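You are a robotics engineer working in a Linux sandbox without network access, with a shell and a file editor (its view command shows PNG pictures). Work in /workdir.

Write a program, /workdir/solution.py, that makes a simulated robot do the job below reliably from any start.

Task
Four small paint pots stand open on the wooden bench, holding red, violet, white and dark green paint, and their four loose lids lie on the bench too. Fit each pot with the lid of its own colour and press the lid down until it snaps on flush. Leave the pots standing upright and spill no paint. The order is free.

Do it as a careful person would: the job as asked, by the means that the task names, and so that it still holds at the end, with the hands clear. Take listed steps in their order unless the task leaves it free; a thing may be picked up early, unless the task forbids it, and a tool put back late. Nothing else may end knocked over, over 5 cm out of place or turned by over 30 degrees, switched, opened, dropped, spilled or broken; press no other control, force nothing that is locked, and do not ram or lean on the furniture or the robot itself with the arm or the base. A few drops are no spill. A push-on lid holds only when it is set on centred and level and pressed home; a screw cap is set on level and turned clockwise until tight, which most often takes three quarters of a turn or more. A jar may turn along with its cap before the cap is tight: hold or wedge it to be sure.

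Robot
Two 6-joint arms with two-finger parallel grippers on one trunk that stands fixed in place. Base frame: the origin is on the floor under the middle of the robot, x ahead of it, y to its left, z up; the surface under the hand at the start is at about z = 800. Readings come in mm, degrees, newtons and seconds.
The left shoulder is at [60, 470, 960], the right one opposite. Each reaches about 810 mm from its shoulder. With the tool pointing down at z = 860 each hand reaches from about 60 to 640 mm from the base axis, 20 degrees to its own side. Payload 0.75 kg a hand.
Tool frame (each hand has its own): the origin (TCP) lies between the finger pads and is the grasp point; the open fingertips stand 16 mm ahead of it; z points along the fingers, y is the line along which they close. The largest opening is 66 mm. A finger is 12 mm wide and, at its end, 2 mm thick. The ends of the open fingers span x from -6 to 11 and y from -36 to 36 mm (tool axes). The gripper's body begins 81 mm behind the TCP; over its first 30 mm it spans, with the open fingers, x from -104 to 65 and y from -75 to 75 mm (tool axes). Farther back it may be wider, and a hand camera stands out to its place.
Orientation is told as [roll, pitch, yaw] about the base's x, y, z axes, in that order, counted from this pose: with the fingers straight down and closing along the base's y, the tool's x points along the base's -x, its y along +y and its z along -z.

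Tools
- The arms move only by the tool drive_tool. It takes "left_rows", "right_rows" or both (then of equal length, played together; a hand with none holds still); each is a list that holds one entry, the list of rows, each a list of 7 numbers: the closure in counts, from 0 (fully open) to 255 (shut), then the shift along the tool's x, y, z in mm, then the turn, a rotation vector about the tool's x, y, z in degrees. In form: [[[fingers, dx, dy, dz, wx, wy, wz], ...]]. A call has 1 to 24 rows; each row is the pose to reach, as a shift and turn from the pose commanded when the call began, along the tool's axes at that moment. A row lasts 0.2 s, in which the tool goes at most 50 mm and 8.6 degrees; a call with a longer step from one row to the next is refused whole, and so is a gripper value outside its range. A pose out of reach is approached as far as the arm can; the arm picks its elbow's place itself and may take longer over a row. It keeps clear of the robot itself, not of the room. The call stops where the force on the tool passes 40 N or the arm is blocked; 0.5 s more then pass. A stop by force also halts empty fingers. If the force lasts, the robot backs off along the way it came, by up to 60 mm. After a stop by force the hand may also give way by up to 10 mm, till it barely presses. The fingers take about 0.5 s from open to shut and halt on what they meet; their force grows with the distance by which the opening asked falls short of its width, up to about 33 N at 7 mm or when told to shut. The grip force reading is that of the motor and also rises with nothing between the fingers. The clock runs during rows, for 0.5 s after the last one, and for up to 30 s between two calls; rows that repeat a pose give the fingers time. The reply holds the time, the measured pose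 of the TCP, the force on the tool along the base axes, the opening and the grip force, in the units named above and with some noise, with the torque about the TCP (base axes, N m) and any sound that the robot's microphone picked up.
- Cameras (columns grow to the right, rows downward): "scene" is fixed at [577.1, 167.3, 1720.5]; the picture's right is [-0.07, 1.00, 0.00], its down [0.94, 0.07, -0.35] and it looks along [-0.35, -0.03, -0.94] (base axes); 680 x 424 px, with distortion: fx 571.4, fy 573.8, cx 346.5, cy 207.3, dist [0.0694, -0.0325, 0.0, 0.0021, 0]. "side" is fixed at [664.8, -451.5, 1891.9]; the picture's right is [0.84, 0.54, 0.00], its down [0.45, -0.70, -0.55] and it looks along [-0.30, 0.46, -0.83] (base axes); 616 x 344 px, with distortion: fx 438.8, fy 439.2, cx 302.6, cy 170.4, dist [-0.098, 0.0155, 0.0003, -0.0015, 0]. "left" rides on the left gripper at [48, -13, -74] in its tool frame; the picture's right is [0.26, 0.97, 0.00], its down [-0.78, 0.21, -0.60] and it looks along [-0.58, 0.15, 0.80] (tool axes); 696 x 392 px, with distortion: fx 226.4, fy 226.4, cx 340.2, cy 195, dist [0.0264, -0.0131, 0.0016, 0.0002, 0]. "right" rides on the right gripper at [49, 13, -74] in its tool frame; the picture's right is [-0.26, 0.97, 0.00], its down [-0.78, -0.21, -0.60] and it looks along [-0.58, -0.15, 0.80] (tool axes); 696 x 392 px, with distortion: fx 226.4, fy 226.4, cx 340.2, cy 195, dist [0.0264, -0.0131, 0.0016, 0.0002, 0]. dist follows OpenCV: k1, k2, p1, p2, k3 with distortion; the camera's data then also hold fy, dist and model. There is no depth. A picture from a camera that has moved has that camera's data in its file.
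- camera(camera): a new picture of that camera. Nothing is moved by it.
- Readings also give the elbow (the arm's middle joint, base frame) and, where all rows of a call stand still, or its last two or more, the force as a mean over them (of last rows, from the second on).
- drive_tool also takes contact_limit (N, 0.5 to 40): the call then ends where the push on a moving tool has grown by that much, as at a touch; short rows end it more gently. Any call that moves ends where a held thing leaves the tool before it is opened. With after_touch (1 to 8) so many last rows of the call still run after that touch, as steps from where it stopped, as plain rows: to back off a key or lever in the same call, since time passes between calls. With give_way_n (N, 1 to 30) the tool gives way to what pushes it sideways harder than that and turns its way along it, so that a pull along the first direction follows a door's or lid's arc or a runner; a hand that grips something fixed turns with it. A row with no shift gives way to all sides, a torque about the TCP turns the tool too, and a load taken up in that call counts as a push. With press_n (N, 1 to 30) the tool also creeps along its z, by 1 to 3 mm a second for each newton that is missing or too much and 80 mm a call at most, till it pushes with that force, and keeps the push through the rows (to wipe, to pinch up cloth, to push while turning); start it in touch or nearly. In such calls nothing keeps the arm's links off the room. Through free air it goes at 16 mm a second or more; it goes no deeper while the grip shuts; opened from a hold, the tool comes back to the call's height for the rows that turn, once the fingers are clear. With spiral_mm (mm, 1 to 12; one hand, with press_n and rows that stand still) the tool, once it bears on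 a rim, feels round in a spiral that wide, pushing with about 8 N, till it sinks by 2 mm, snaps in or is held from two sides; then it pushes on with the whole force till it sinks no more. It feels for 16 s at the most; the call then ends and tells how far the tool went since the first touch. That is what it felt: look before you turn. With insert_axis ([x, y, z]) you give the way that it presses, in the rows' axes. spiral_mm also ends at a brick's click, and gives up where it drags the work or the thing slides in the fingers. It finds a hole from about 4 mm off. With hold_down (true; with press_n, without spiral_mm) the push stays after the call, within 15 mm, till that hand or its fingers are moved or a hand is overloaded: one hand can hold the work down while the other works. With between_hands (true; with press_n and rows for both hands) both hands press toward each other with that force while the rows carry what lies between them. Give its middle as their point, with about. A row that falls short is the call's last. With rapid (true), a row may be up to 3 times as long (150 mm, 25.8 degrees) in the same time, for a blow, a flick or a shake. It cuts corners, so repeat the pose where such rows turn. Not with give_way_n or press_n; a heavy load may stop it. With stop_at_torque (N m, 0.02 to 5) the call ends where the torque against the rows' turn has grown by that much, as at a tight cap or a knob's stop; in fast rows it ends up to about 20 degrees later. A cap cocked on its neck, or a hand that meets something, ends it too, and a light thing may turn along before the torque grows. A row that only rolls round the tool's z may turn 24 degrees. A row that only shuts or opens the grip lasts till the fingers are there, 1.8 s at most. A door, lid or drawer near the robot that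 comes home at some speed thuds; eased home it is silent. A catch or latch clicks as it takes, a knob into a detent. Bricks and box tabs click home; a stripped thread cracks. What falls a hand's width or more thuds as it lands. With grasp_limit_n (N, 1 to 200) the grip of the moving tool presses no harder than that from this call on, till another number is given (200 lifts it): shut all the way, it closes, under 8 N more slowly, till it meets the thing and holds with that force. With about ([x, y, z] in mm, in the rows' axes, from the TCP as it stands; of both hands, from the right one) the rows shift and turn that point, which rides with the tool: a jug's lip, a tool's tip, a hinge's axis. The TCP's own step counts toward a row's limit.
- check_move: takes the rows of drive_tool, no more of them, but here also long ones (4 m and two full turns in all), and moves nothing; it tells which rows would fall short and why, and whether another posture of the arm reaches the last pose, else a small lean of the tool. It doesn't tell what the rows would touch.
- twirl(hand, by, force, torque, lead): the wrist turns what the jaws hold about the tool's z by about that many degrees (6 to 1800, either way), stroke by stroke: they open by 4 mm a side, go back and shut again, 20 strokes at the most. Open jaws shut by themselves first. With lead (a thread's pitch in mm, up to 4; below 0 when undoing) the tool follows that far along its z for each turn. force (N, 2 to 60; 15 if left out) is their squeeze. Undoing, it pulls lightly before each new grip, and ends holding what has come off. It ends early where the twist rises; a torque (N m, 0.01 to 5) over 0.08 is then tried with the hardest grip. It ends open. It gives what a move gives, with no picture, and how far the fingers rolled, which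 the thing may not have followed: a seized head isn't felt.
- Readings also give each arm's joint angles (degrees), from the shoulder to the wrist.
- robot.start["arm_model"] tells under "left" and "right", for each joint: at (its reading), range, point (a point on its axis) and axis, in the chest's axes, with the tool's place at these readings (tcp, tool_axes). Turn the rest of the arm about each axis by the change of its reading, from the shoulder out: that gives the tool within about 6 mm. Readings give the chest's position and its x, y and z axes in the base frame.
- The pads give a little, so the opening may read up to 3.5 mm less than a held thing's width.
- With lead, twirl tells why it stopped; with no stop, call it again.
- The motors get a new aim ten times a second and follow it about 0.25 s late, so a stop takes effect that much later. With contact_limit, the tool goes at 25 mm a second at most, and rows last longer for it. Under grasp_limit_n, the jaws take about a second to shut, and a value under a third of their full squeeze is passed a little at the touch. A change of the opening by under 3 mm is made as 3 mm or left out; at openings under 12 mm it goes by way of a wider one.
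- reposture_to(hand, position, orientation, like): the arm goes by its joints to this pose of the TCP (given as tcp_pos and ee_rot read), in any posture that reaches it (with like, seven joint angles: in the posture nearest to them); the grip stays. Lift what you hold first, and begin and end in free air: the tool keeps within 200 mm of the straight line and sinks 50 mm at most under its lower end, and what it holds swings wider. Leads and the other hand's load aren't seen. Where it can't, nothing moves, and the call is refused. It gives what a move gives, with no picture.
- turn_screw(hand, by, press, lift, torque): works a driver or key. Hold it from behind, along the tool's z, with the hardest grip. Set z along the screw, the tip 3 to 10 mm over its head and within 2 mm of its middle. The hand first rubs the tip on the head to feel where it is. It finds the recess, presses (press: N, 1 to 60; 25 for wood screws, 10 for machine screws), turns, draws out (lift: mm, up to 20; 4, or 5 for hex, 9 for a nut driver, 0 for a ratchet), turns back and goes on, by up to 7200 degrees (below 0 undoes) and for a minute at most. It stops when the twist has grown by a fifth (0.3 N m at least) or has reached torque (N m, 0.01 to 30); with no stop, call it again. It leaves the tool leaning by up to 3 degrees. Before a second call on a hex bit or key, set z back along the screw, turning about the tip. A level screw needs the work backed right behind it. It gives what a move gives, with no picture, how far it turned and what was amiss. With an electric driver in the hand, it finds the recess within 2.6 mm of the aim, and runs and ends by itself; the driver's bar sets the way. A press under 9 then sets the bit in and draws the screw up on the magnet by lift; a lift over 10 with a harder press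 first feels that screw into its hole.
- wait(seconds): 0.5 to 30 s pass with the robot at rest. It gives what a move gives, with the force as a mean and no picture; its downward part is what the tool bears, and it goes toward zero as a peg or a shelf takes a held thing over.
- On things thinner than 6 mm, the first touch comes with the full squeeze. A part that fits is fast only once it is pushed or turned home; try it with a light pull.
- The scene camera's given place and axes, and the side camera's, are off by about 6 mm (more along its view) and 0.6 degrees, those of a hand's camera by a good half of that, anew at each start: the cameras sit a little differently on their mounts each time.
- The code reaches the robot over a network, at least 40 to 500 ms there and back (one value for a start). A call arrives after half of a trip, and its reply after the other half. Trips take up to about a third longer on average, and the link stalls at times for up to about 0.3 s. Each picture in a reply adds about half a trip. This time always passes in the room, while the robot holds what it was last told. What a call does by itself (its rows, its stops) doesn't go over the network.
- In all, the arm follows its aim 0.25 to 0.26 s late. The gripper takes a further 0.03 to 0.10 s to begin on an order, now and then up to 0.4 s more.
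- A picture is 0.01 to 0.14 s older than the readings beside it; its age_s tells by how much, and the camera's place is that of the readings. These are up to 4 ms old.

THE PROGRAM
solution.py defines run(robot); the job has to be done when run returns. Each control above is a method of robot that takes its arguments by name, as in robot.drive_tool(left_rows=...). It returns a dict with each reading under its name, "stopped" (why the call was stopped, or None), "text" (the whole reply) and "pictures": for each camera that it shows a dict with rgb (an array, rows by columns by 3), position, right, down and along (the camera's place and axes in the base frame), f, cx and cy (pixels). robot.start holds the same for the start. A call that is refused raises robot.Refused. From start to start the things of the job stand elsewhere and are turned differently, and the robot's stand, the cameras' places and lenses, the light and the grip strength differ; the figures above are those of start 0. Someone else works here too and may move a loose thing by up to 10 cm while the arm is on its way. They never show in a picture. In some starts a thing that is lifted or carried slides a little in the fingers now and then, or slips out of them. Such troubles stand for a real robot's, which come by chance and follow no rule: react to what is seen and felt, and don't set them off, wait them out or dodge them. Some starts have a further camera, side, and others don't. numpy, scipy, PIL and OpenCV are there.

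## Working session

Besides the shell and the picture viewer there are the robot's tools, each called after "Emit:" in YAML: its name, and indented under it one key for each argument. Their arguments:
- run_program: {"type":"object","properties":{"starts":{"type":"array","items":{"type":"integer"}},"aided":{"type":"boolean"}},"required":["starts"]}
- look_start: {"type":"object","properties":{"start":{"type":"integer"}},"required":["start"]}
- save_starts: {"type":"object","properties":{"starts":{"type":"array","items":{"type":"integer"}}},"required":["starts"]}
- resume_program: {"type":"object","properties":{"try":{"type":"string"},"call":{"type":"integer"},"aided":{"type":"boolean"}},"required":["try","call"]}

Start 0 reads:
t: 0.0
left_tcp_pos: [301.2, 186.7, 1097.4]
left_ee_rot: [0.4, 0.3, -0.1]
left_contact_force: [1.2, -0.2, 0.6]
left_moment: [-0.05, -0.04, -0.01]
left_gripper_width: 65.9
left_gripper_force: 0.0
left_joint angles: [49.6, 3.3, 0.0, 78.8, 0.0, 98.4, 49.5]
left_elbow: [110.0, 412.0, 1255.8]
right_tcp_pos: [346.3, -74.0, 1039.0]
right_ee_rot: [-0.6, 0.4, 0.0]
right_contact_force: [1.0, 0.3, 1.5]
right_moment: [-0.06, 0.04, 0.01]
right_gripper_width: 65.9
right_gripper_force: 0.1
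right_joint angles: [54.1, 28.3, 0.0, 53.5, 0.0, 98.9, 54.1]
right_elbow: [174.1, -312.0, 1196.1]
chest position: [0.2, -0.1, 960.2]
chest axes: [[1.0, -0.0002, 0.0], [0.0002, 1.0, 0.0], [0.0, 0.0, 1.0]]
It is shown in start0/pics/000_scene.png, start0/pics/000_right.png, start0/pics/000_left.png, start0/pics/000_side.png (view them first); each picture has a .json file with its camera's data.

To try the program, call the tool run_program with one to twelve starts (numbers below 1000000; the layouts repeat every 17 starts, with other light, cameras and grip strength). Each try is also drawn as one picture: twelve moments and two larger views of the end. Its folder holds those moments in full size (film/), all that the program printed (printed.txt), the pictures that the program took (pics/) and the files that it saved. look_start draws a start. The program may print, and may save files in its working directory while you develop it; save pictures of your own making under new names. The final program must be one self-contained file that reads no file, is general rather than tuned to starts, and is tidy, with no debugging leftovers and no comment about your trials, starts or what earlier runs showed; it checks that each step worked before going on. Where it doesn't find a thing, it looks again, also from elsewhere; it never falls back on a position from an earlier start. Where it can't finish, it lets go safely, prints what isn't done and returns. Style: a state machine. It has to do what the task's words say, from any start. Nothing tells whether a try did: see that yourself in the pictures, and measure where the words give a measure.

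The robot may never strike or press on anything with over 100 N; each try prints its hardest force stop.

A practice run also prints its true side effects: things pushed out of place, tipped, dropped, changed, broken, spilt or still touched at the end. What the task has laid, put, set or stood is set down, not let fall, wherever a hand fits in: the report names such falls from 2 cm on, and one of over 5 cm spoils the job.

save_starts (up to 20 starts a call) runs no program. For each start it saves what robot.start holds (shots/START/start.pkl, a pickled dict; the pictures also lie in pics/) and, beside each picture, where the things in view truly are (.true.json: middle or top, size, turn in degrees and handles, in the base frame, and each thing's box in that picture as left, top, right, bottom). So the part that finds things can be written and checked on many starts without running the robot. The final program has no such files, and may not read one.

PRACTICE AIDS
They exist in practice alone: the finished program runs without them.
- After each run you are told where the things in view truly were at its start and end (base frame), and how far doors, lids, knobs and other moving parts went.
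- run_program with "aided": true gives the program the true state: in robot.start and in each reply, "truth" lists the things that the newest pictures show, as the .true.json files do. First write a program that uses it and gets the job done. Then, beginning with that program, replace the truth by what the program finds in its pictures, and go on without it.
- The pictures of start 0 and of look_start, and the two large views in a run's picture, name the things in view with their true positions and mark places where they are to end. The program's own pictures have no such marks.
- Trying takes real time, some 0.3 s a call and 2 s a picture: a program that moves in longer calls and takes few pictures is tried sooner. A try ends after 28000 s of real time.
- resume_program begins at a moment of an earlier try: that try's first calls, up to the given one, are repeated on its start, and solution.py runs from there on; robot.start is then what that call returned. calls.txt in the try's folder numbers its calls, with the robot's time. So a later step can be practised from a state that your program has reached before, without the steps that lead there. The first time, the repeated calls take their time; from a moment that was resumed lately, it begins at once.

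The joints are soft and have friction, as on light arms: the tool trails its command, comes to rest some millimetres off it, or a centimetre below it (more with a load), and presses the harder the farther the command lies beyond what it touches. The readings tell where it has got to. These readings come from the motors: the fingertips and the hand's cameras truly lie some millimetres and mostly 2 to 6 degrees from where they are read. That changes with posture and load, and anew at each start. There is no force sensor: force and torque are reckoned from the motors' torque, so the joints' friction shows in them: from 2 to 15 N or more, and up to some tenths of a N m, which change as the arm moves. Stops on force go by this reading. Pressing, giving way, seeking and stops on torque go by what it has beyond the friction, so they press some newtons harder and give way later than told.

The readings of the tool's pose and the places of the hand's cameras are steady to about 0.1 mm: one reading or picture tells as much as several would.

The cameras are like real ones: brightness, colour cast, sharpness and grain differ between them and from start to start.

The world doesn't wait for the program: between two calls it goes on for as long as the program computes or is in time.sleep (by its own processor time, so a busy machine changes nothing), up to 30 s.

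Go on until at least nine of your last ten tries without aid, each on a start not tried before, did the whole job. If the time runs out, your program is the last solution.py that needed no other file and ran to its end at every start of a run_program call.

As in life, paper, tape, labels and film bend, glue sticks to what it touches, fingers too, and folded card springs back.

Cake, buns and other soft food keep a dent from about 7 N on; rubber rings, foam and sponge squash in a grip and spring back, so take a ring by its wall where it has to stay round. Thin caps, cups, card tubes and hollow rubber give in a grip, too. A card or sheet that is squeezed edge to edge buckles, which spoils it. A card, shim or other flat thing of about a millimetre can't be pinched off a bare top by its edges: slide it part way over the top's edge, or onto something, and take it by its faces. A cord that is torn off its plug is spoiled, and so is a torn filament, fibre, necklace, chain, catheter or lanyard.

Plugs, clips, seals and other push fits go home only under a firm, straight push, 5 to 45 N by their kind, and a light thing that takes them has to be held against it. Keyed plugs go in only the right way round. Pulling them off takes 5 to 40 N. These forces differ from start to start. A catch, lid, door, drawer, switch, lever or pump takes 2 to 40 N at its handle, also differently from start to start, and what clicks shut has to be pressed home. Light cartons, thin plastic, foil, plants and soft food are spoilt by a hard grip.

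```bash
cd /workdir; ls -laR . | head -50; cat start0/pics/*.json | head -150; nproc; python3 -c "import cv2, scipy, numpy; print(cv2.__version__, scipy.__version__, numpy.__version__)"
```

```text
.:
total 16
drwxr-xr-x  4 agent agent 4096 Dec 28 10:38 .
drwxr-xr-x 22 root  root  4096 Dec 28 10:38 ..
drwxr-xr-x  2 agent agent 4096 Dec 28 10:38 pics
drwxr-xr-x  3 agent agent 4096 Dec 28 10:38 start0

./pics:
total 8
drwxr-xr-x 2 agent agent 4096 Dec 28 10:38 .
drwxr-xr-x 4 agent agent 4096 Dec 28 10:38 ..

./start0:
total 12
drwxr-xr-x 3 agent agent 4096 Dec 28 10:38 .
drwxr-xr-x 4 agent agent 4096 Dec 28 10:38 ..
drwxr-xr-x 2 agent agent 4096 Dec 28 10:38 pics

./start0/pics:
total 1560
drwxr-xr-x 2 agent agent   4096 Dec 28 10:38 .
drwxr-xr-x 3 agent agent   4096 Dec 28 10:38 ..
-rw-r--r-- 1 agent agent    273 Jan  1  1970 000_left.json
-rw-r--r-- 1 agent agent 414647 Jan  1  1970 000_left.png
-rw-r--r-- 1 agent agent    276 Jan  1  1970 000_right.json
-rw-r--r-- 1 agent agent 370293 Jan  1  1970 000_right.png
-rw-r--r-- 1 agent agent    269 Jan  1  1970 000_scene.json
-rw-r--r-- 1 agent agent 379198 Jan  1  1970 000_scene.png
-rw-r--r-- 1 agent agent    274 Jan  1  1970 000_side.json
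-rw-r--r-- 1 agent agent 399985 Jan  1  1970 000_side.png
{"position": [252.4, 172.9, 1171.2], "right": [-0.257, 0.9664, 0.0083], "down": [0.7793, 0.2023, 0.5931], "along": [0.5715, 0.1589, -0.8051], "f": 226.4, "cx": 340.2, "cy": 195.0, "fy": 226.4, "dist": [0.0264, -0.0131, 0.0016, 0.0002, 0], "model": "radial", "age_s": 0.021}{"position": [297.6, -59.9, 1113.0], "right": [0.2537, 0.9672, -0.0116], "down": [0.7803, -0.1975, 0.5933], "along": [0.5716, -0.1597, -0.8048], "f": 226.4, "cx": 340.2, "cy": 195.0, "fy": 226.4, "dist": [0.0264, -0.0131, 0.0016, 0.0002, 0], "model": "radial", "age_s": 0.026}{"position": [577.1, 167.3, 1720.5], "right": [-0.0737, 0.9973, 0.0], "down": [0.935, 0.0691, -0.3478], "along": [-0.3468, -0.0256, -0.9376], "f": 571.4, "cx": 346.5, "cy": 207.3, "fy": 573.8, "dist": [0.0694, -0.0325, 0.0, 0.0021, 0], "model": "radial", "age_s": 0.12}{"position": [664.8, -451.5, 1891.9], "right": [0.8405, 0.5418, 0.0], "down": [0.4523, -0.7016, -0.5506], "along": [-0.2984, 0.4628, -0.8347], "f": 438.8, "cx": 302.6, "cy": 170.4, "fy": 439.2, "dist": [-0.098, 0.0155, 0.0003, -0.0015, 0], "model": "radial", "age_s": 0.084}2
4.12.0 1.16.1 2.3.5
```

View /workdir/start0/pics/000_scene.png

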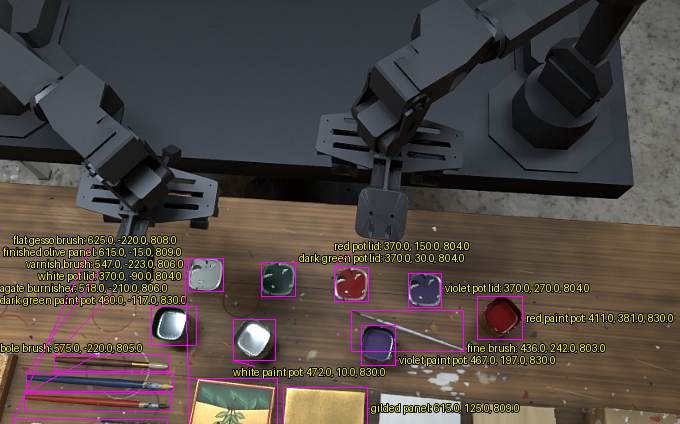

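View /workdir/start0/pics/000_right.png

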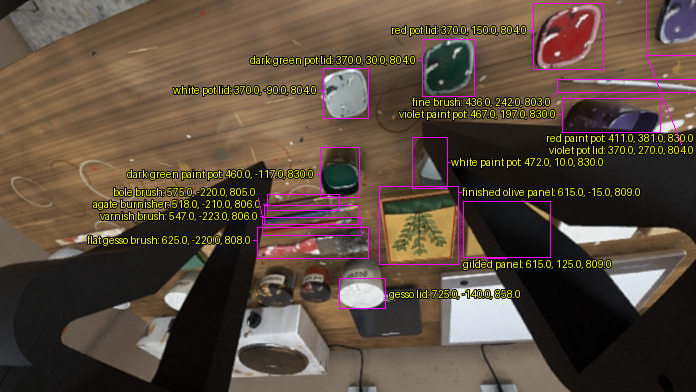

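View /workdir/start0/pics/000_left.png

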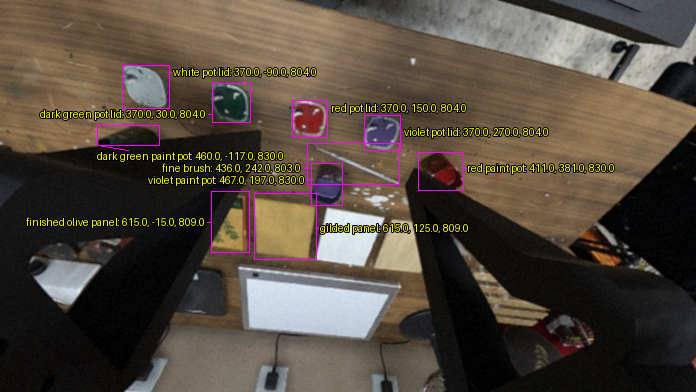

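View /workdir/start0/pics/000_side.png

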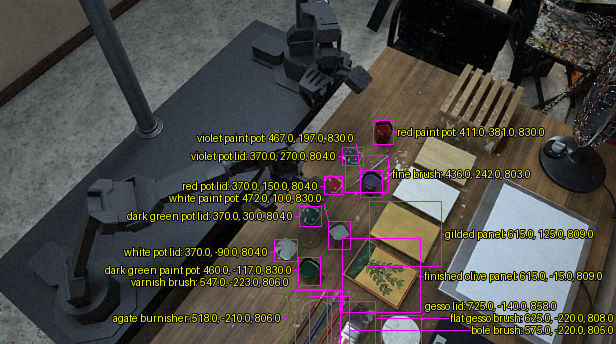

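Emit:
save_starts:
  starts: [0,1,2,3,4,5,6,7,8,9,10,11,12,13,14,15,16,17,18,19]

```text
shots/0: start.pkl, pics/000_scene.true.json, pics/000_right.true.json, pics/000_left.true.json, pics/000_side.true.json
start 1: the simulator could not run this start; take another
shots/2: start.pkl, pics/000_scene.true.json, pics/000_right.true.json, pics/000_left.true.json, pics/000_side.true.json
start 3: the simulator could not run this start; take another
shots/4: start.pkl, pics/000_scene.true.json, pics/000_right.true.json, pics/000_left.true.json, pics/000_side.true.json
shots/5: start.pkl, pics/000_scene.true.json, pics/000_right.true.json, pics/000_left.true.json, pics/000_side.true.json
shots/6: start.pkl, pics/000_scene.true.json, pics/000_right.true.json, pics/000_left.true.json, pics/000_side.true.json
shots/7: start.pkl, pics/000_scene.true.json, pics/000_right.true.json, pics/000_left.true.json, pics/000_side.true.json
shots/8: start.pkl, pics/000_scene.true.json, pics/000_right.true.json, pics/000_left.true.json, pics/000_side.true.json
start 9: the simulator could not run this start; take another
shots/10: start.pkl, pics/000_scene.true.json, pics/000_right.true.json, pics/000_left.true.json, pics/000_side.true.json
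shots/11: start.pkl, pics/000_scene.true.json, pics/000_right.true.json, pics/000_left.true.json, pics/000_side.true.json
shots/12: start.pkl, pics/000_scene.true.json, pics/000_right.true.json, pics/000_left.true.json, pics/000_side.true.json
start 13: the simulator could not run this start; take another
shots/14: start.pkl, pics/000_scene.true.json, pics/000_right.true.json, pics/000_left.true.json, pics/000_side.true.json
start 15: the simulator could not run this start; take another
shots/16: start.pkl, pics/000_scene.true.json, pics/000_right.true.json, pics/000_left.true.json, pics/000_side.true.json
shots/17: start.pkl, pics/000_scene.true.json, pics/000_right.true.json, pics/000_left.true.json, pics/000_side.true.json
start 18: the simulator could not run this start; take another
shots/19: start.pkl, pics/000_scene.true.json, pics/000_right.true.json, pics/000_left.true.json, pics/000_side.true.json
```

```bash
cd /workdir; ls shots/0 shots/0/pics; cat shots/0/pics/000_scene.true.json; python3 -c "
import pickle,pprint
s=pickle.load(open('shots/0/start.pkl','rb'))
for k,v in s.items():
    if k=='pictures':
        for c,p in v.items(): print(c,{a:(b if a!='rgb' else b.shape) for a,b in p.items()})
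    else: print(k); pprint.pprint(v,width=200)
"
```

```text
shots/0:
pics
start.pkl

shots/0/pics:
000_left.json
000_left.png
000_left.true.json
000_right.json
000_right.png
000_right.true.json
000_scene.json
000_scene.png
000_scene.true.json
000_side.json
000_side.png
000_side.true.json
{"time_s": 0.0, "things": [{"name": "red paint pot", "centre": [411.0, 381.0, 830.0], "size": [49.0, 49.0, 60.0], "yaw": -138.0, "tilt": 0, "foot_top_z": [800.0, 860.0], "box": [477, 296, 522, 339]}, {"name": "violet paint pot", "centre": [467.0, 197.0, 830.0], "size": [49.0, 49.0, 60.0], "yaw": 81.0, "tilt": 0, "foot_top_z": [800.0, 860.0], "box": [361, 325, 395, 365]}, {"name": "white paint pot", "centre": [472.0, 10.0, 830.0], "size": [49.0, 49.0, 60.0], "yaw": 154.0, "tilt": 0, "foot_top_z": [800.0, 860.0], "box": [233, 319, 275, 360]}, {"name": "dark green paint pot", "centre": [460.0, -117.0, 830.0], "size": [49.0, 49.0, 60.0], "yaw": -94.0, "tilt": 0, "foot_top_z": [800.0, 860.0], "box": [151, 306, 196, 345]}, {"name": "white pot lid", "centre": [370.0, -90.0, 804.0], "size": [54.0, 54.0, 7.0], "yaw": -90.0, "tilt": 0, "foot_top_z": [800.0, 807.0], "box": [188, 258, 223, 291]}, {"name": "dark green pot lid", "centre": [370.0, 30.0, 804.0], "size": [54.0, 54.0, 7.0], "yaw": -90.0, "tilt": 0, "foot_top_z": [800.0, 807.0], "box": [261, 262, 295, 296]}, {"name": "red pot lid", "centre": [370.0, 150.0, 804.0], "size": [54.0, 54.0, 7.0], "yaw": -90.0, "tilt": 0, "foot_top_z": [800.0, 807.0], "box": [334, 267, 368, 301]}, {"name": "violet pot lid", "centre": [370.0, 270.0, 804.0], "size": [54.0, 54.0, 7.0], "yaw": -90.0, "tilt": 0, "foot_top_z": [800.0, 807.0], "box": [408, 273, 441, 307]}, {"name": "agate burnisher", "centre": [518.0, -210.0, 806.0], "size": [176.0, 12.0, 12.0], "yaw":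 90.0, "tilt": 1, "foot_top_z": [799.0, 813.0], "box": [54, 355, 169, 371]}, {"name": "fine brush", "centre": [436.0, 242.0, 803.0], "size": [186.0, 6.0, 6.0], "yaw": -105.0, "tilt": 30, "foot_top_z": [798.0, 807.0], "box": [351, 310, 463, 351]}, {"name": "varnish brush", "centre": [547.0, -223.0, 806.0], "size": [225.0, 12.0, 12.0], "yaw": 90.0, "tilt": 1, "foot_top_z": [798.0, 813.0], "box": [26, 373, 173, 391]}, {"name": "bole brush", "centre": [575.0, -220.0, 805.0], "size": [220.0, 11.0, 11.0], "yaw": 90.0, "tilt": 1, "foot_top_z": [799.0, 812.0], "box": [24, 393, 170, 411]}, {"name": "finished olive panel", "centre": [615.0, -15.0, 809.0], "size": [120.0, 160.0, 18.0], "yaw": -92.0, "tilt": 0, "foot_top_z": [800.0, 818.0], "box": [188, 378, 277, 427]}, {"name": "flat gesso brush", "centre": [625.0, -220.0, 808.0], "size": [220.0, 51.0, 17.0], "yaw": 90.0, "tilt": 0, "foot_top_z": [800.0, 817.0], "handles": [[625.0, -284.0, 808.0]], "box": [13, 419, 167, 430]}, {"name": "gilded panel", "centre": [615.0, 125.0, 809.0], "size": [120.0, 160.0, 18.0], "yaw": -89.0, "tilt": 0, "foot_top_z": [800.0, 818.0], "box": [283, 387, 367, 427]}, {"name": "gesso lid", "centre": [725.0, -140.0, 858.0], "size": [89.0, 89.0, 11.0], "yaw": -90.0, "tilt": 0, "foot_top_z": [852.0, 863.0]}]}stopped
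None
text
('t: 0.0\n'
 'left_tcp_pos: [301.2, 186.7, 1097.4]\n'
 'left_ee_rot: [0.4, 0.3, -0.1]\n'
 'left_contact_force: [1.2, -0.2, 0.6]\n'
 'left_moment: [-0.05, -0.04, -0.01]\n'
 'left_gripper_width: 65.9\n'
 'left_gripper_force: 0.0\n'
 'left_joint angles: [49.6, 3.3, 0.0, 78.8, 0.0, 98.4, 49.5]\n'
 'left_elbow: [110.0, 412.0, 1255.8]\n'
 'right_tcp_pos: [346.3, -74.0, 1039.0]\n'
 'right_ee_rot: [-0.6, 0.4, 0.0]\n'
 'right_contact_force: [1.0, 0.3, 1.5]\n'
 'right_moment: [-0.06, 0.04, 0.01]\n'
 'right_gripper_width: 65.9\n'
 'right_gripper_force: 0.1\n'
 'right_joint angles: [54.1, 28.3, 0.0, 53.5, 0.0, 98.9, 54.1]\n'
 'right_elbow: [174.1, -312.0, 1196.1]\n'
 'chest position: [0.2, -0.1, 960.2]\n'
 'chest axes: [[1.0, -0.0002, 0.0], [0.0002, 1.0, 0.0], [0.0, 0.0, 1.0]]')
t
0.0
left_tcp_pos
[301.2, 186.7, 1097.4]
left_ee_rot
[0.4, 0.3, -0.1]
left_contact_force
[1.2, -0.2, 0.6]
left_moment
[-0.05, -0.04, -0.01]
left_gripper_width
65.9
left_gripper_force
0.0
left_joint angles
[49.6, 3.3, 0.0, 78.8, 0.0, 98.4, 49.5]
left_elbow
[110.0, 412.0, 1255.8]
right_tcp_pos
[346.3, -74.0, 1039.0]
right_ee_rot
[-0.6, 0.4, 0.0]
right_contact_force
[1.0, 0.3, 1.5]
right_moment
[-0.06, 0.04, 0.01]
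right_gripper_width
65.9
right_gripper_force
0.1
right_joint angles
[54.1, 28.3, 0.0, 53.5, 0.0, 98.9, 54.1]
right_elbow
[174.1, -312.0, 1196.1]
chest position
[0.2, -0.1, 960.2]
chest axes
[[1.0, -0.0002, 0.0], [0.0002, 1.0, 0.0], [0.0, 0.0, 1.0]]
scene {'position': array([ 577.1,  167.3, 1720.5]), 'right': array([-0.0737,  0.9973,  0.    ]), 'down': array([ 0.935 ,  0.0691, -0.3478]), 'along': array([-0.3468, -0.0256, -0.9376]), 'f': 571.4, 'cx': 346.5, 'cy': 207.3, 'fy': 573.8, 'dist': array([ 0.0694, -0.0325,  0.    ,  0.0021,  0.    ]), 'model': 'radial', 'age_s': 0.12, 'rgb': (424, 680, 3)}
right {'position': array([ 297.6,  -59.9, 1113. ]), 'right': array([ 0.2537,  0.9672, -0.0116]), 'down': array([ 0.7803, -0.1975,  0.5933]), 'along': array([ 0.5716, -0.1597, -0.8048]), 'f': 226.4, 'cx': 340.2, 'cy': 195.0, 'fy': 226.4, 'dist': array([ 0.0264, -0.0131,  0.0016,  0.0002,  0.    ]), 'model': 'radial', 'age_s': 0.026, 'rgb': (392, 696, 3)}
left {'position': array([ 252.4,  172.9, 1171.2]), 'right': array([-0.257 ,  0.9664,  0.0083]), 'down': array([0.7793, 0.2023, 0.5931]), 'along': array([ 0.5715,  0.1589, -0.8051]), 'f': 226.4, 'cx': 340.2, 'cy': 195.0, 'fy': 226.4, 'dist': array([ 0.0264, -0.0131,  0.0016,  0.0002,  0.    ]), 'model': 'radial', 'age_s': 0.021, 'rgb': (392, 696, 3)}
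side {'position': array([ 664.8, -451.5, 1891.9]), 'right': array([0.8405, 0.5418, 0.    ]), 'down': array([ 0.4523, -0.7016, -0.5506]), 'along': array([-0.2984,  0.4628, -0.8347]), 'f': 438.8, 'cx': 302.6, 'cy': 170.4, 'fy': 439.2, 'dist': array([-0.098 ,  0.0155,  0.0003, -0.0015,  0.    ]), 'model': 'radial', 'age_s': 0.084, 'rgb': (344, 616, 3)}
arm_model
{'left': {'at': [49.56, 3.3, 0.0, 78.8, 0.05, 98.45, 49.47],
          'axis': [[0.0, 0.0, -1.0], [0.7611, 0.6486, 0.0], [0.0, 0.0, 0.0], [0.7611, 0.6486, 0.0], [-0.6424, 0.7539, -0.1375], [0.7612, 0.6485, -0.0008], [0.0068, -0.0067, 1.0]],
          'point': [[60.0, 470.0, -48.1], [60.0, 470.0, 0.0], [60.0, 470.0, 0.0], [109.7, 411.6, 296.1], [238.2, 260.8, 323.6], [302.5, 185.5, 337.3], [301.8, 186.2, 232.6]],
          'range': [[-175.0, 175.0], [-104.0, 70.0], [0.0, 0.0], [2.0, 178.0], [-175.0, 175.0], [-105.0, 126.0], [-175.0, 175.0]],
          'slides': [False, False, False, False, False, False, False],
          'tcp': [301.2, 186.8, 137.6],
          'tool_axes': [[-1.0, 0.001, 0.006], [0.001, 1.0, 0.0067], [-0.006, 0.0067, -1.0]]},
 'right': {'at': [54.12, 28.29, 0.0, 53.5, 0.02, 98.93, 54.07],
           'axis': [[0.0, 0.0, 1.0], [-0.8102, 0.5861, 0.0], [0.0, 0.0, 0.0], [-0.8102, 0.5861, 0.0], [0.5801, 0.802, 0.1427], [-0.8103, 0.5861, 0.0003], [-0.0077, -0.0101, -0.9999]],
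           'point': [[60.0, -470.0, -48.0], [60.0, -470.0, 0.0], [60.0, -470.0, 0.0], [174.1, -312.3, 235.9], [290.1, -151.9, 264.5], [348.1, -71.7, 278.7], [347.3, -72.8, 174.0]],
           'range': [[-175.0, 175.0], [-104.0, 70.0], [0.0, 0.0], [2.0, 178.0], [-175.0, 175.0], [-105.0, 126.0], [-175.0, 175.0]],
           'slides': [False, False, False, False, False, False, False],
           'tcp': [346.7, -73.7, 79.0],
           'tool_axes': [[-1.0, 0.0, 0.0069], [-0.0001, 0.9999, -0.0101], [-0.0069, -0.0101, -0.9999]]}}
```

```bash
cd /workdir; cat > /tmp/a.py <<'E'
import json,glob,os,pickle
from PIL import Image
ds=sorted(glob.glob('shots/*'),key=lambda d:int(d.split('/')[1]))
for d in ds:
    th={}
    for f in glob.glob(d+'/pics/*.true.json'):
        for t in json.load(open(f))['things']: th[t['name']]=t
    s=pickle.load(open(d+'/start.pkl','rb'))
    print(d, s['left_tcp_pos'],s['right_tcp_pos'], {c:(p['rgb'].shape,p['f'],list(p['position'])) for c,p in s['pictures'].items() if c=='scene'}, s['pictures']['left']['rgb'].shape, s['pictures']['left']['f'])
    for n,t in sorted(th.items()):
        if 'pot' in n or 'fine' in n: print('    ',n,t['centre'],t['size'],t['yaw'],t['tilt'],t['foot_top_z'])
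ims=[Image.open(d+'/pics/000_scene.png').resize((680,424)) for d in ds]
for k in range(0,len(ims),6):
    M=Image.new('RGB',(680*2,424*3))
    for i,im in enumerate(ims[k:k+6]): M.paste(im,(680*(i%2),424*(i//2)))
    M.save(f'/tmp/m{k//6}.png')
E
python3 /tmp/a.py
```

```text
shots/0 [301.2, 186.7, 1097.4] [346.3, -74.0, 1039.0] {'scene': ((424, 680, 3), 571.4, [np.float64(577.1), np.float64(167.3), np.float64(1720.5)])} (392, 696, 3) 226.4
     dark green paint pot [460.0, -117.0, 830.0] [49.0, 49.0, 60.0] -94.0 0 [800.0, 860.0]
     dark green pot lid [370.0, 30.0, 804.0] [54.0, 54.0, 7.0] -90.0 0 [800.0, 807.0]
     fine brush [436.0, 242.0, 803.0] [186.0, 6.0, 6.0] -105.0 30 [798.0, 807.0]
     red paint pot [411.0, 381.0, 830.0] [49.0, 49.0, 60.0] -138.0 0 [800.0, 860.0]
     red pot lid [370.0, 150.0, 804.0] [54.0, 54.0, 7.0] -90.0 0 [800.0, 807.0]
     violet paint pot [467.0, 197.0, 830.0] [49.0, 49.0, 60.0] 81.0 0 [800.0, 860.0]
     violet pot lid [370.0, 270.0, 804.0] [54.0, 54.0, 7.0] -90.0 0 [800.0, 807.0]
     white paint pot [472.0, 10.0, 830.0] [49.0, 49.0, 60.0] 154.0 0 [800.0, 860.0]
     white pot lid [370.0, -90.0, 804.0] [54.0, 54.0, 7.0] -90.0 0 [800.0, 807.0]
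shots/2 [365.7, 203.0, 1011.2] [323.6, -143.7, 1010.9] {'scene': ((424, 680, 3), 496.2, [np.float64(433.4), np.float64(46.7), np.float64(1770.9)])} (392, 696, 3) 226.4
     dark green paint pot [423.0, -256.0, 830.0] [49.0, 49.0, 60.0] -3.0 0 [800.0, 860.0]
     dark green pot lid [370.0, -20.0, 804.0] [54.0, 54.0, 7.0] -90.0 0 [800.0, 807.0]
     fine brush [490.0, 34.0, 803.0] [186.0, 6.0, 6.0] 85.0 60 [798.0, 807.0]
     red paint pot [466.0, 331.0, 830.0] [49.0, 49.0, 60.0] 89.0 0 [800.0, 860.0]
     red pot lid [370.0, 100.0, 804.0] [54.0, 54.0, 7.0] -90.0 0 [800.0, 807.0]
     violet paint pot [453.0, 77.0, 830.0] [49.0, 49.0, 60.0] -90.0 0 [800.0, 860.0]
     violet pot lid [370.0, 220.0, 804.0] [54.0, 54.0, 7.0] -90.0 0 [800.0, 807.0]
     white paint pot [451.0, -81.0, 830.0] [49.0, 49.0, 60.0] 18.0 0 [800.0, 860.0]
     white pot lid [370.0, -140.0, 804.0] [54.0, 54.0, 7.0] -90.0 0 [800.0, 807.0]
shots/4 [384.3, 238.6, 1011.2] [283.8, -58.7, 1069.1] {'scene': ((424, 680, 3), 571.4, [np.float64(210.9), np.float64(-85.4), np.float64(2111.1)])} (392, 696, 3) 226.4
     dark green paint pot [425.0, -259.0, 830.0] [49.0, 49.0, 60.0] 4.0 0 [800.0, 860.0]
     dark green pot lid [370.0, -20.0, 804.0] [54.0, 54.0, 7.0] -90.0 0 [800.0, 807.0]
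     fine brush [470.0, 240.0, 803.0] [186.0, 6.0, 6.0] -147.0 30 [798.0, 807.0]
     red paint pot [376.0, 308.0, 830.0] [49.0, 49.0, 60.0] 64.0 0 [800.0, 860.0]
     red pot lid [370.0, 100.0, 804.0] [54.0, 54.0, 7.0] -90.0 0 [800.0, 807.0]
     violet paint pot [481.0, 185.0, 830.0] [49.0, 49.0, 60.0] 45.0 0 [800.0, 860.0]
     violet pot lid [370.0, 220.0, 804.0] [54.0, 54.0, 7.0] -90.0 0 [800.0, 807.0]
     white paint pot [443.0, 59.0, 830.0] [49.0, 49.0, 60.0] 122.0 0 [800.0, 860.0]
     white pot lid [370.0, -140.0, 804.0] [54.0, 54.0, 7.0] -90.0 0 [800.0, 807.0]
shots/5 [329.1, 132.3, 1048.1] [262.5, -123.2, 1070.4] {'scene': ((424, 680, 3), 571.4, [np.float64(613.7), np.float64(56.7), np.float64(1666.3)])} (392, 696, 3) 226.4
     dark green paint pot [442.0, -185.0, 830.0] [49.0, 49.0, 60.0] 171.0 0 [800.0, 860.0]
     dark green pot lid [370.0, -70.0, 804.0] [54.0, 54.0, 7.0] -90.0 0 [800.0, 807.0]
     fine brush [390.0, 89.0, 803.0] [186.0, 6.0, 6.0] -45.0 30 [798.0, 807.0]
     red paint pot [369.0, 249.0, 830.0] [49.0, 49.0, 60.0] -28.0 0 [800.0, 860.0]
     red pot lid [370.0, 50.0, 804.0] [54.0, 54.0, 7.0] -90.0 0 [800.0, 807.0]
     violet paint pot [454.0, 80.0, 830.0] [49.0, 49.0, 60.0] 135.0 0 [800.0, 860.0]
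     violet pot lid [370.0, 170.0, 804.0] [54.0, 54.0, 7.0] -90.0 0 [800.0, 807.0]
     white paint pot [461.0, -91.0, 830.0] [49.0, 49.0, 60.0] 76.0 0 [800.0, 860.0]
     white pot lid [370.0, -190.0, 804.0] [54.0, 54.0, 7.0] -90.0 0 [800.0, 807.0]
shots/6 [309.1, 733.4, 998.2] [329.4, -128.5, 1011.4] {'scene': ((424, 680, 3), 571.4, [np.float64(812.2), np.float64(451.1), np.float64(2171.3)])} (392, 696, 3) 226.4
     dark green paint pot [453.0, -145.0, 830.0] [49.0, 49.0, 60.0] -123.0 0 [800.0, 860.0]
     dark green pot lid [370.0, -70.0, 804.0] [54.0, 54.0, 7.0] -90.0 0 [800.0, 807.0]
     fine brush [517.0, 130.0, 817.0] [186.0, 6.0, 6.0] 170.0 30 [797.0, 838.0]
     red paint pot [466.0, 250.0, 830.0] [49.0, 49.0, 60.0] -172.0 0 [800.0, 860.0]
     red pot lid [370.0, 50.0, 804.0] [54.0, 54.0, 7.0] -90.0 0 [800.0, 807.0]
     violet paint pot [467.0, 94.0, 830.0] [49.0, 49.0, 60.0] -2.0 0 [800.0, 860.0]
     violet pot lid [370.0, 170.0, 804.0] [54.0, 54.0, 7.0] -90.0 0 [800.0, 807.0]
     white paint pot [482.0, -12.0, 830.0] [49.0, 49.0, 60.0] 148.0 0 [800.0, 860.0]
     white pot lid [370.0, -190.0, 804.0] [54.0, 54.0, 7.0] -90.0 0 [800.0, 807.0]
shots/7 [334.0, 310.9, 1118.2] [348.4, -60.1, 1010.3] {'scene': ((424, 680, 3), 417.7, [np.float64(321.0), np.float64(-42.3), np.float64(1735.8)])} (392, 696, 3) 226.4
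     dark green paint pot [524.0, -12.0, 830.0] [49.0, 49.0, 60.0] -141.0 0 [800.0, 860.0]
     dark green pot lid [420.0, 30.0, 804.0] [54.0, 54.0, 7.0] -90.0 0 [800.0, 807.0]
     fine brush [454.0, 189.0, 803.0] [186.0, 6.0, 6.0] -96.0 30 [798.0, 807.0]
     red paint pot [412.0, 343.0, 830.0] [49.0, 49.0, 60.0] -63.0 0 [800.0, 860.0]
     red pot lid [419.0, 150.0, 804.0] [54.0, 54.0, 7.0] -91.0 0 [800.0, 807.0]
     violet paint pot [490.0, 149.0, 830.0] [49.0, 49.0, 60.0] 89.0 0 [800.0, 860.0]
     violet pot lid [420.0, 270.0, 804.0] [54.0, 54.0, 7.0] -90.0 0 [800.0, 807.0]
     white paint pot [518.0, 74.0, 830.0] [49.0, 49.0, 60.0] 113.0 0 [800.0, 860.0]
     white pot lid [420.0, -90.0, 804.0] [54.0, 54.0, 7.0] -90.0 0 [800.0, 807.0]
shots/8 [311.7, 169.3, 1111.7] [279.6, -78.1, 1069.8] {'scene': ((424, 680, 3), 571.4, [np.float64(517.9), np.float64(-159.5), np.float64(2081.9)])} (392, 696, 3) 226.4
     dark green paint pot [436.0, -213.0, 830.0] [49.0, 49.0, 60.0] -117.0 0 [800.0, 860.0]
     dark green pot lid [370.0, -20.0, 804.0] [54.0, 54.0, 7.0] -90.0 0 [800.0, 807.0]
     fine brush [410.0, 61.0, 803.0] [186.0, 6.0, 6.0] 4.0 60 [798.0, 807.0]
     red paint pot [418.0, 313.0, 830.0] [49.0, 49.0, 60.0] 10.0 0 [800.0, 860.0]
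     red pot lid [370.0, 100.0, 804.0] [54.0, 54.0, 7.0] -90.0 0 [800.0, 807.0]
     violet paint pot [445.0, 109.0, 830.0] [49.0, 49.0, 60.0] -170.0 0 [800.0, 860.0]
     violet pot lid [370.0, 220.0, 804.0] [54.0, 54.0, 7.0] -90.0 0 [800.0, 807.0]
     white paint pot [445.0, -135.0, 830.0] [49.0, 49.0, 60.0] 80.0 0 [800.0, 860.0]
     white pot lid [370.0, -140.0, 804.0] [54.0, 54.0, 7.0] -90.0 0 [800.0, 807.0]
shots/10 [415.5, 338.8, 1031.4] [287.3, -39.3, 1059.5] {'scene': ((424, 680, 3), 518.9, [np.float64(510.6), np.float64(214.2), np.float64(1747.5)])} (392, 696, 3) 226.4
     dark green paint pot [533.0, -106.0, 830.0] [49.0, 49.0, 60.0] 122.0 0 [800.0, 860.0]
     dark green pot lid [420.0, -20.0, 804.0] [54.0, 54.0, 7.0] -90.0 0 [800.0, 807.0]
     fine brush [514.0, 251.0, 803.0] [186.0, 6.0, 6.0] -122.0 60 [798.0, 807.0]
     red paint pot [463.0, 345.0, 830.0] [49.0, 49.0, 60.0] 118.0 0 [800.0, 860.0]
     red pot lid [420.0, 100.0, 804.0] [54.0, 54.0, 7.0] -90.0 0 [800.0, 807.0]
     violet paint pot [528.0, 196.0, 830.0] [49.0, 49.0, 60.0] 63.0 0 [800.0, 860.0]
     violet pot lid [420.0, 220.0, 804.0] [54.0, 54.0, 7.0] -90.0 0 [800.0, 807.0]
     white paint pot [502.0, 24.0, 830.0] [49.0, 49.0, 60.0] -28.0 0 [800.0, 860.0]
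     white pot lid [420.0, -140.0, 804.0] [54.0, 54.0, 7.0] -90.0 0 [800.0, 807.0]
shots/11 [378.4, 273.7, 1057.7] [283.0, -65.1, 1086.1] {'scene': ((424, 680, 3), 571.4, [np.float64(612.1), np.float64(209.8), np.float64(2058.8)])} (392, 696, 3) 226.4
     dark green paint pot [370.0, -181.0, 830.0] [49.0, 49.0, 60.0] -152.0 0 [800.0, 860.0]
     dark green pot lid [370.0, 30.0, 804.0] [54.0, 54.0, 7.0] -90.0 0 [800.0, 807.0]
     fine brush [519.0, 147.0, 817.0] [186.0, 6.0, 6.0] 158.0 27 [797.0, 838.0]
     red paint pot [467.0, 351.0, 830.0] [49.0, 49.0, 60.0] 93.0 0 [800.0, 860.0]
     red pot lid [370.0, 150.0, 804.0] [54.0, 54.0, 7.0] -90.0 0 [800.0, 807.0]
     violet paint pot [464.0, 119.0, 830.0] [49.0, 49.0, 60.0] -12.0 0 [800.0, 860.0]
     violet pot lid [370.0, 270.0, 804.0] [54.0, 54.0, 7.0] -90.0 0 [800.0, 807.0]
     white paint pot [461.0, -26.0, 830.0] [49.0, 49.0, 60.0] 89.0 0 [800.0, 860.0]
     white pot lid [370.0, -90.0, 804.0] [54.0, 54.0, 7.0] -90.0 0 [800.0, 807.0]
shots/12 [324.8, 142.0, 1011.7] [328.0, -132.1, 1041.1] {'scene': ((424, 680, 3), 571.4, [np.float64(685.7), np.float64(-287.5), np.float64(1992.8)])} (392, 696, 3) 226.4
     dark green paint pot [396.0, -256.0, 830.0] [49.0, 49.0, 60.0] -98.0 0 [800.0, 860.0]
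     dark green pot lid [370.0, -20.0, 804.0] [54.0, 54.0, 7.0] -90.0 0 [800.0, 807.0]
     fine brush [514.0, 39.0, 803.0] [186.0, 6.0, 6.0] 99.0 30 [798.0, 807.0]
     red paint pot [466.0, 175.0, 830.0] [49.0, 49.0, 60.0] -156.0 0 [800.0, 860.0]
     red pot lid [370.0, 100.0, 804.0] [54.0, 54.0, 7.0] -90.0 0 [800.0, 807.0]
     violet paint pot [471.0, 70.0, 830.0] [49.0, 49.0, 60.0] -69.0 0 [800.0, 860.0]
     violet pot lid [370.0, 220.0, 804.0] [54.0, 54.0, 7.0] -90.0 0 [800.0, 807.0]
     white paint pot [460.0, -10.0, 830.0] [49.0, 49.0, 60.0] 19.0 0 [800.0, 860.0]
     white pot lid [370.0, -140.0, 804.0] [54.0, 54.0, 7.0] -90.0 0 [800.0, 807.0]
shots/14 [260.7, 127.9, 1099.6] [326.9, -136.5, 1011.4] {'scene': ((424, 680, 3), 571.4, [np.float64(617.0), np.float64(82.9), np.float64(2072.9)])} (392, 696, 3) 226.4
     dark green paint pot [457.0, -271.0, 830.0] [49.0, 49.0, 60.0] -70.0 0 [800.0, 860.0]
     dark green pot lid [370.0, -20.0, 804.0] [54.0, 54.0, 7.0] -90.0 0 [800.0, 807.0]
     fine brush [431.0, 126.0, 803.0] [186.0, 6.0, 6.0] -89.0 30 [798.0, 807.0]
     red paint pot [464.0, 234.0, 830.0] [49.0, 49.0, 60.0] 130.0 0 [800.0, 860.0]
     red pot lid [370.0, 100.0, 804.0] [54.0, 54.0, 7.0] -90.0 0 [800.0, 807.0]
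     violet paint pot [470.0, 83.0, 830.0] [49.0, 49.0, 60.0] 88.0 0 [800.0, 860.0]
     violet pot lid [370.0, 220.0, 804.0] [54.0, 54.0, 7.0] -90.0 0 [800.0, 807.0]
     white paint pot [451.0, -40.0, 830.0] [49.0, 49.0, 60.0] 66.0 0 [800.0, 860.0]
     white pot lid [370.0, -140.0, 804.0] [54.0, 54.0, 7.0] -90.0 0 [800.0, 807.0]
shots/16 [336.3, 249.2, 1111.1] [281.1, -70.2, 1049.2] {'scene': ((424, 680, 3), 482.1, [np.float64(321.7), np.float64(-115.0), np.float64(1701.5)])} (392, 696, 3) 226.4
     dark green paint pot [445.0, -122.0, 830.0] [49.0, 49.0, 60.0] -65.0 0 [800.0, 860.0]
     dark green pot lid [370.0, 30.0, 804.0] [54.0, 54.0, 7.0] -90.0 0 [800.0, 807.0]
     fine brush [520.0, 130.0, 803.0] [186.0, 6.0, 6.0] 93.0 60 [798.0, 807.0]
     red paint pot [474.0, 305.0, 830.0] [49.0, 49.0, 60.0] 164.0 0 [800.0, 860.0]
     red pot lid [370.0, 150.0, 804.0] [54.0, 54.0, 7.0] -90.0 0 [800.0, 807.0]
     violet paint pot [477.0, 167.0, 830.0] [49.0, 49.0, 60.0] -82.0 0 [800.0, 860.0]
     violet pot lid [370.0, 270.0, 804.0] [54.0, 54.0, 7.0] -90.0 0 [800.0, 807.0]
     white paint pot [440.0, 84.0, 830.0] [49.0, 49.0, 60.0] -178.0 0 [800.0, 860.0]
     white pot lid [370.0, -90.0, 804.0] [54.0, 54.0, 7.0] -90.0 0 [800.0, 807.0]
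shots/17 [352.8, 290.0, 1073.6] [348.5, -63.8, 1032.4] {'scene': ((424, 680, 3), 441.2, [np.float64(438.7), np.float64(-80.5), np.float64(1726.6)])} (392, 696, 3) 226.4
     dark green paint pot [460.0, -117.0, 830.0] [49.0, 49.0, 60.0] -94.0 0 [800.0, 860.0]
     dark green pot lid [370.0, 30.0, 804.0] [54.0, 54.0, 7.0] -90.0 0 [800.0, 807.0]
     fine brush [436.0, 242.0, 803.0] [186.0, 6.0, 6.0] -105.0 30 [798.0, 807.0]
     red paint pot [411.0, 381.0, 830.0] [49.0, 49.0, 60.0] -137.0 0 [800.0, 860.0]
     red pot lid [370.0, 150.0, 804.0] [54.0, 54.0, 7.0] -90.0 0 [800.0, 807.0]
     violet paint pot [467.0, 197.0, 830.0] [49.0, 49.0, 60.0] 81.0 0 [800.0, 860.0]
     violet pot lid [370.0, 270.0, 804.0] [54.0, 54.0, 7.0] -90.0 0 [800.0, 807.0]
     white paint pot [472.0, 10.0, 830.0] [49.0, 49.0, 60.0] 154.0 0 [800.0, 860.0]
     white pot lid [370.0, -90.0, 804.0] [54.0, 54.0, 7.0] -90.0 0 [800.0, 807.0]
shots/19 [310.6, 171.4, 1100.9] [332.3, -122.0, 1010.5] {'scene': ((424, 680, 3), 419.7, [np.float64(483.5), np.float64(-136.8), np.float64(1742.0)])} (392, 696, 3) 226.4
     dark green paint pot [423.0, -256.0, 830.0] [49.0, 49.0, 60.0] -3.0 0 [800.0, 860.0]
     dark green pot lid [370.0, -20.0, 804.0] [54.0, 54.0, 7.0] -90.0 0 [800.0, 807.0]
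     fine brush [490.0, 34.0, 803.0] [186.0, 6.0, 6.0] 85.0 60 [798.0, 807.0]
     red paint pot [466.0, 331.0, 830.0] [49.0, 49.0, 60.0] 90.0 0 [800.0, 860.0]
     red pot lid [370.0, 100.0, 804.0] [54.0, 54.0, 7.0] -90.0 0 [800.0, 807.0]
     violet paint pot [453.0, 77.0, 830.0] [49.0, 49.0, 60.0] -90.0 0 [800.0, 860.0]
     violet pot lid [370.0, 220.0, 804.0] [54.0, 54.0, 7.0] -90.0 0 [800.0, 807.0]
     white paint pot [451.0, -81.0, 830.0] [49.0, 49.0, 60.0] 18.0 0 [800.0, 860.0]
     white pot lid [370.0, -140.0, 804.0] [54.0, 54.0, 7.0] -90.0 0 [800.0, 807.0]
```

View /tmp/m0.png

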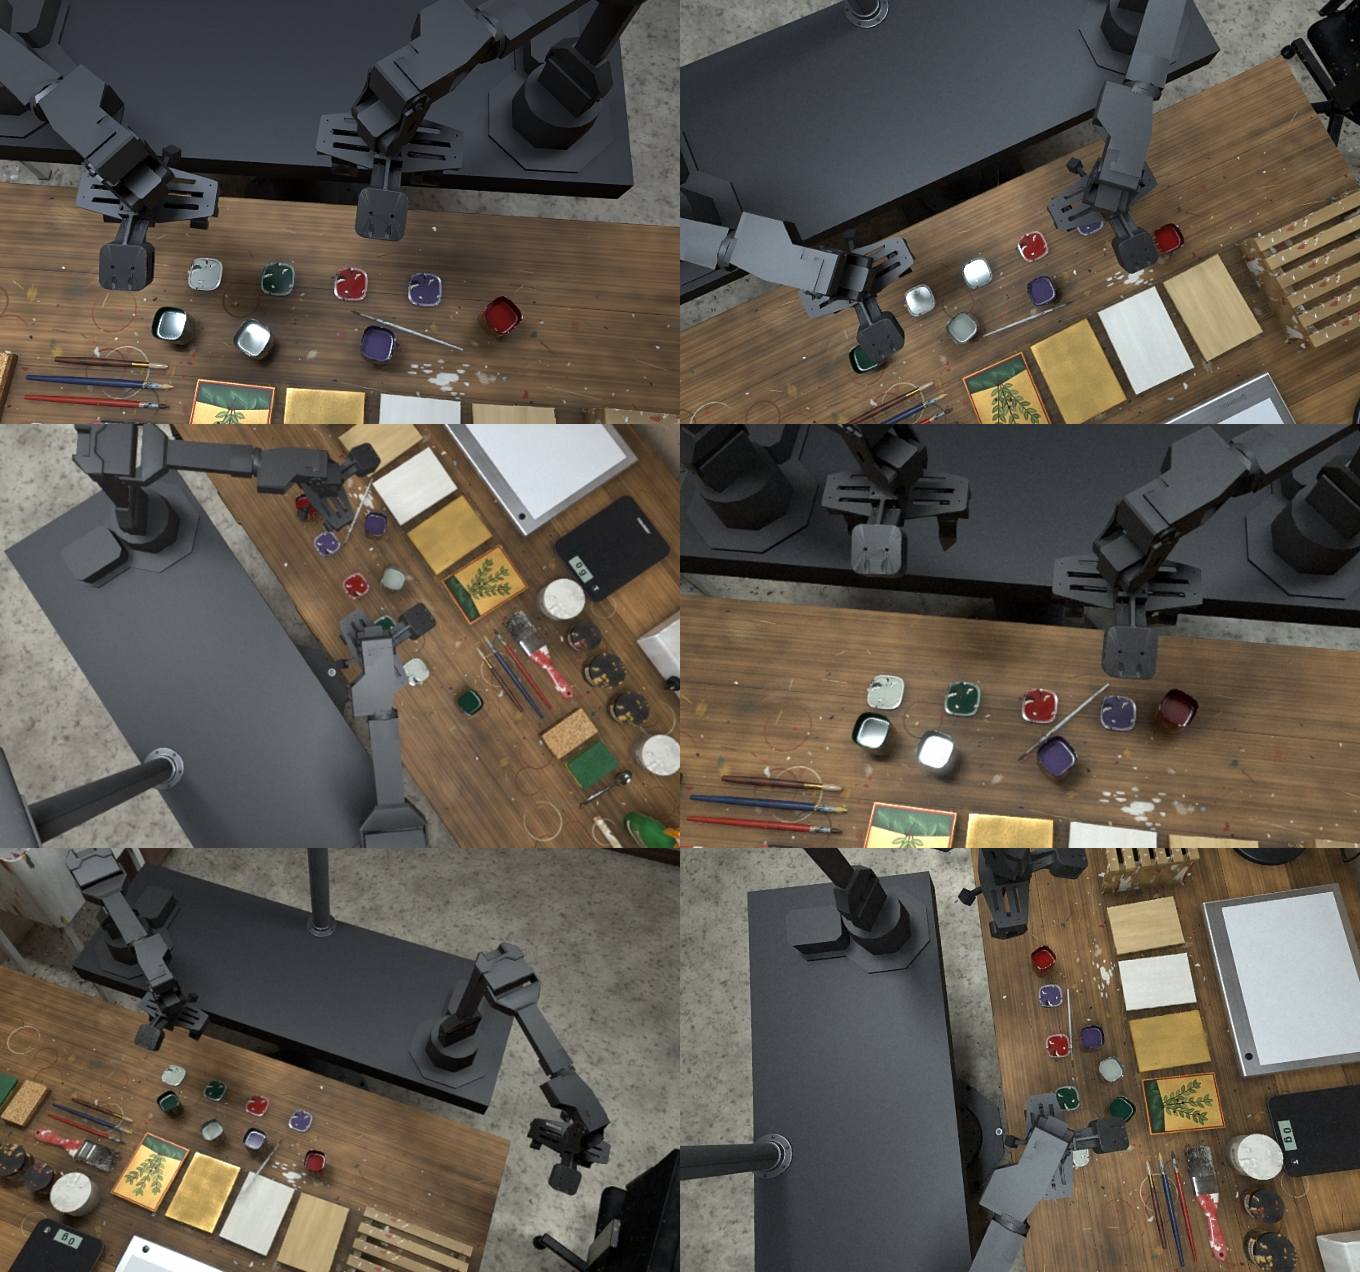

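View /tmp/m1.png

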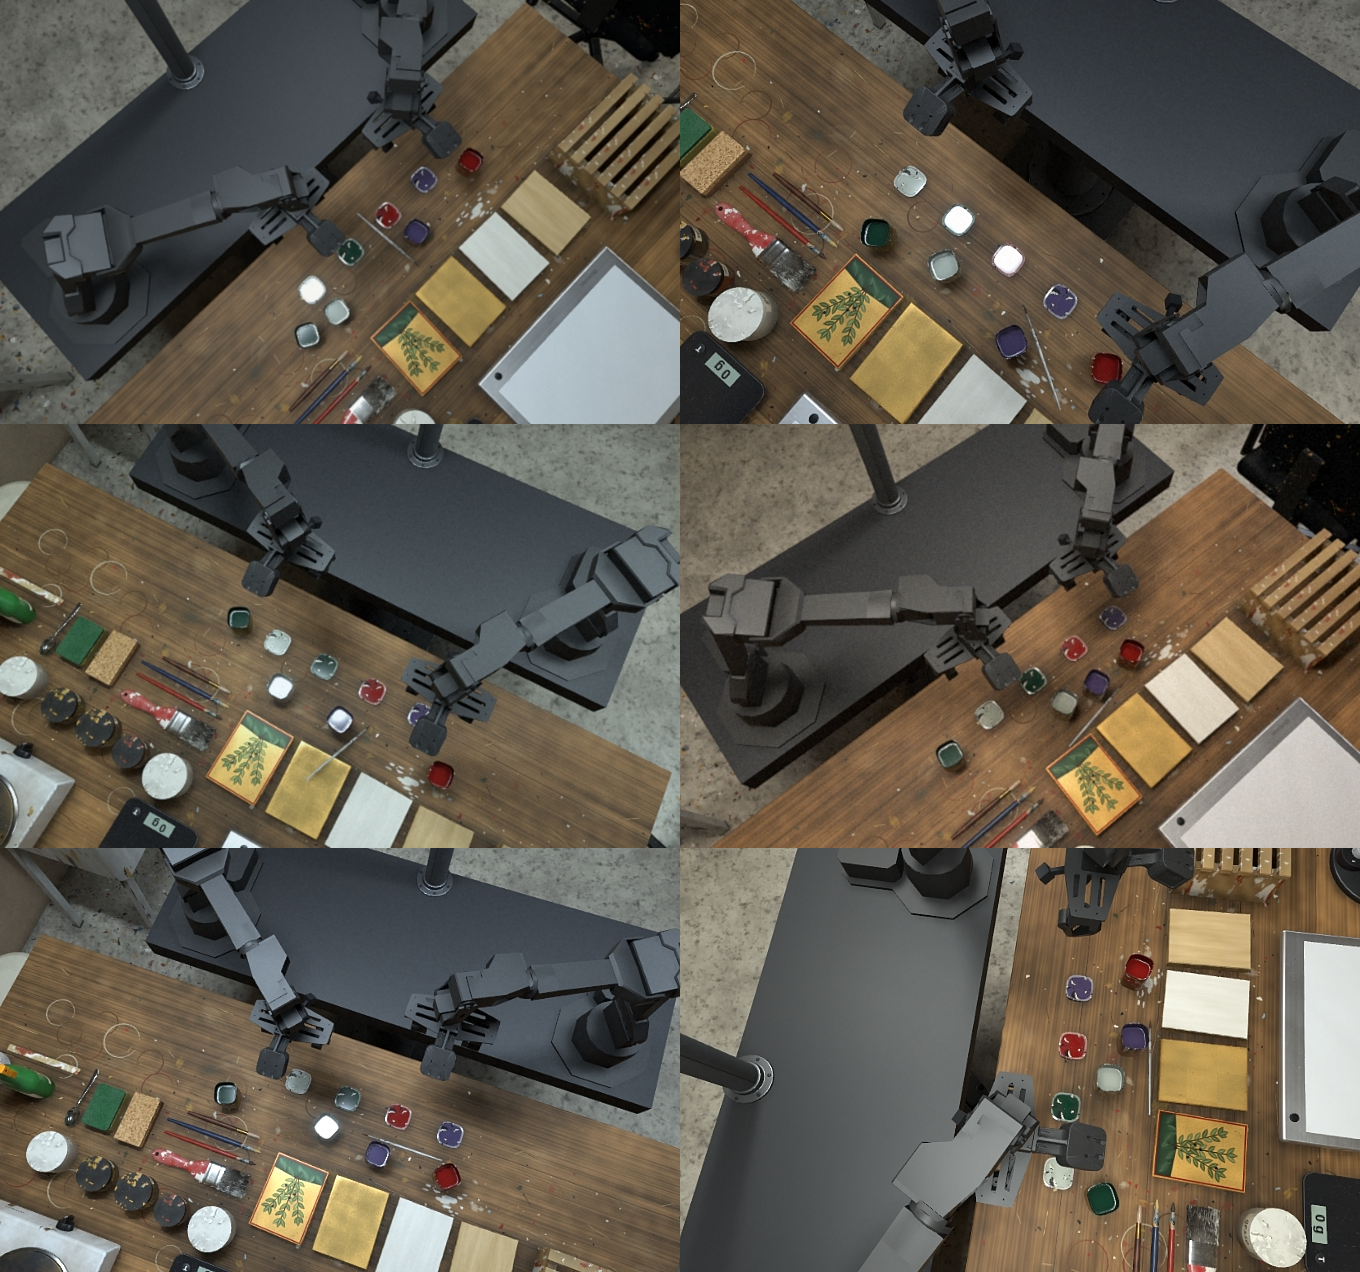

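```bash
cd /workdir; cat > /tmp/a.py <<'E'
from PIL import Image
im=Image.open('shots/0/pics/000_scene.png').crop((140,245,540,375)).resize((1600,520),Image.BICUBIC)
im2=Image.open('shots/0/pics/000_right.png').crop((296,0,696,210)).resize((1600,840),Image.BICUBIC)
M=Image.new('RGB',(1600,1360)); M.paste(im,(0,0)); M.paste(im2,(0,520)); M.save('/tmp/z.png')
import glob
ds=sorted(glob.glob('shots/*'),key=lambda d:int(d.split('/')[1]))
M=Image.new('RGB',(696*2,392*4))
for i,d in enumerate(ds[1:5]):
    for j,c in enumerate(['left','right']):
        M.paste(Image.open(d+f'/pics/000_{c}.png'),(696*j,392*i))
M.save('/tmp/h.png')
E
python3 /tmp/a.py
```

```text
(no output)
```

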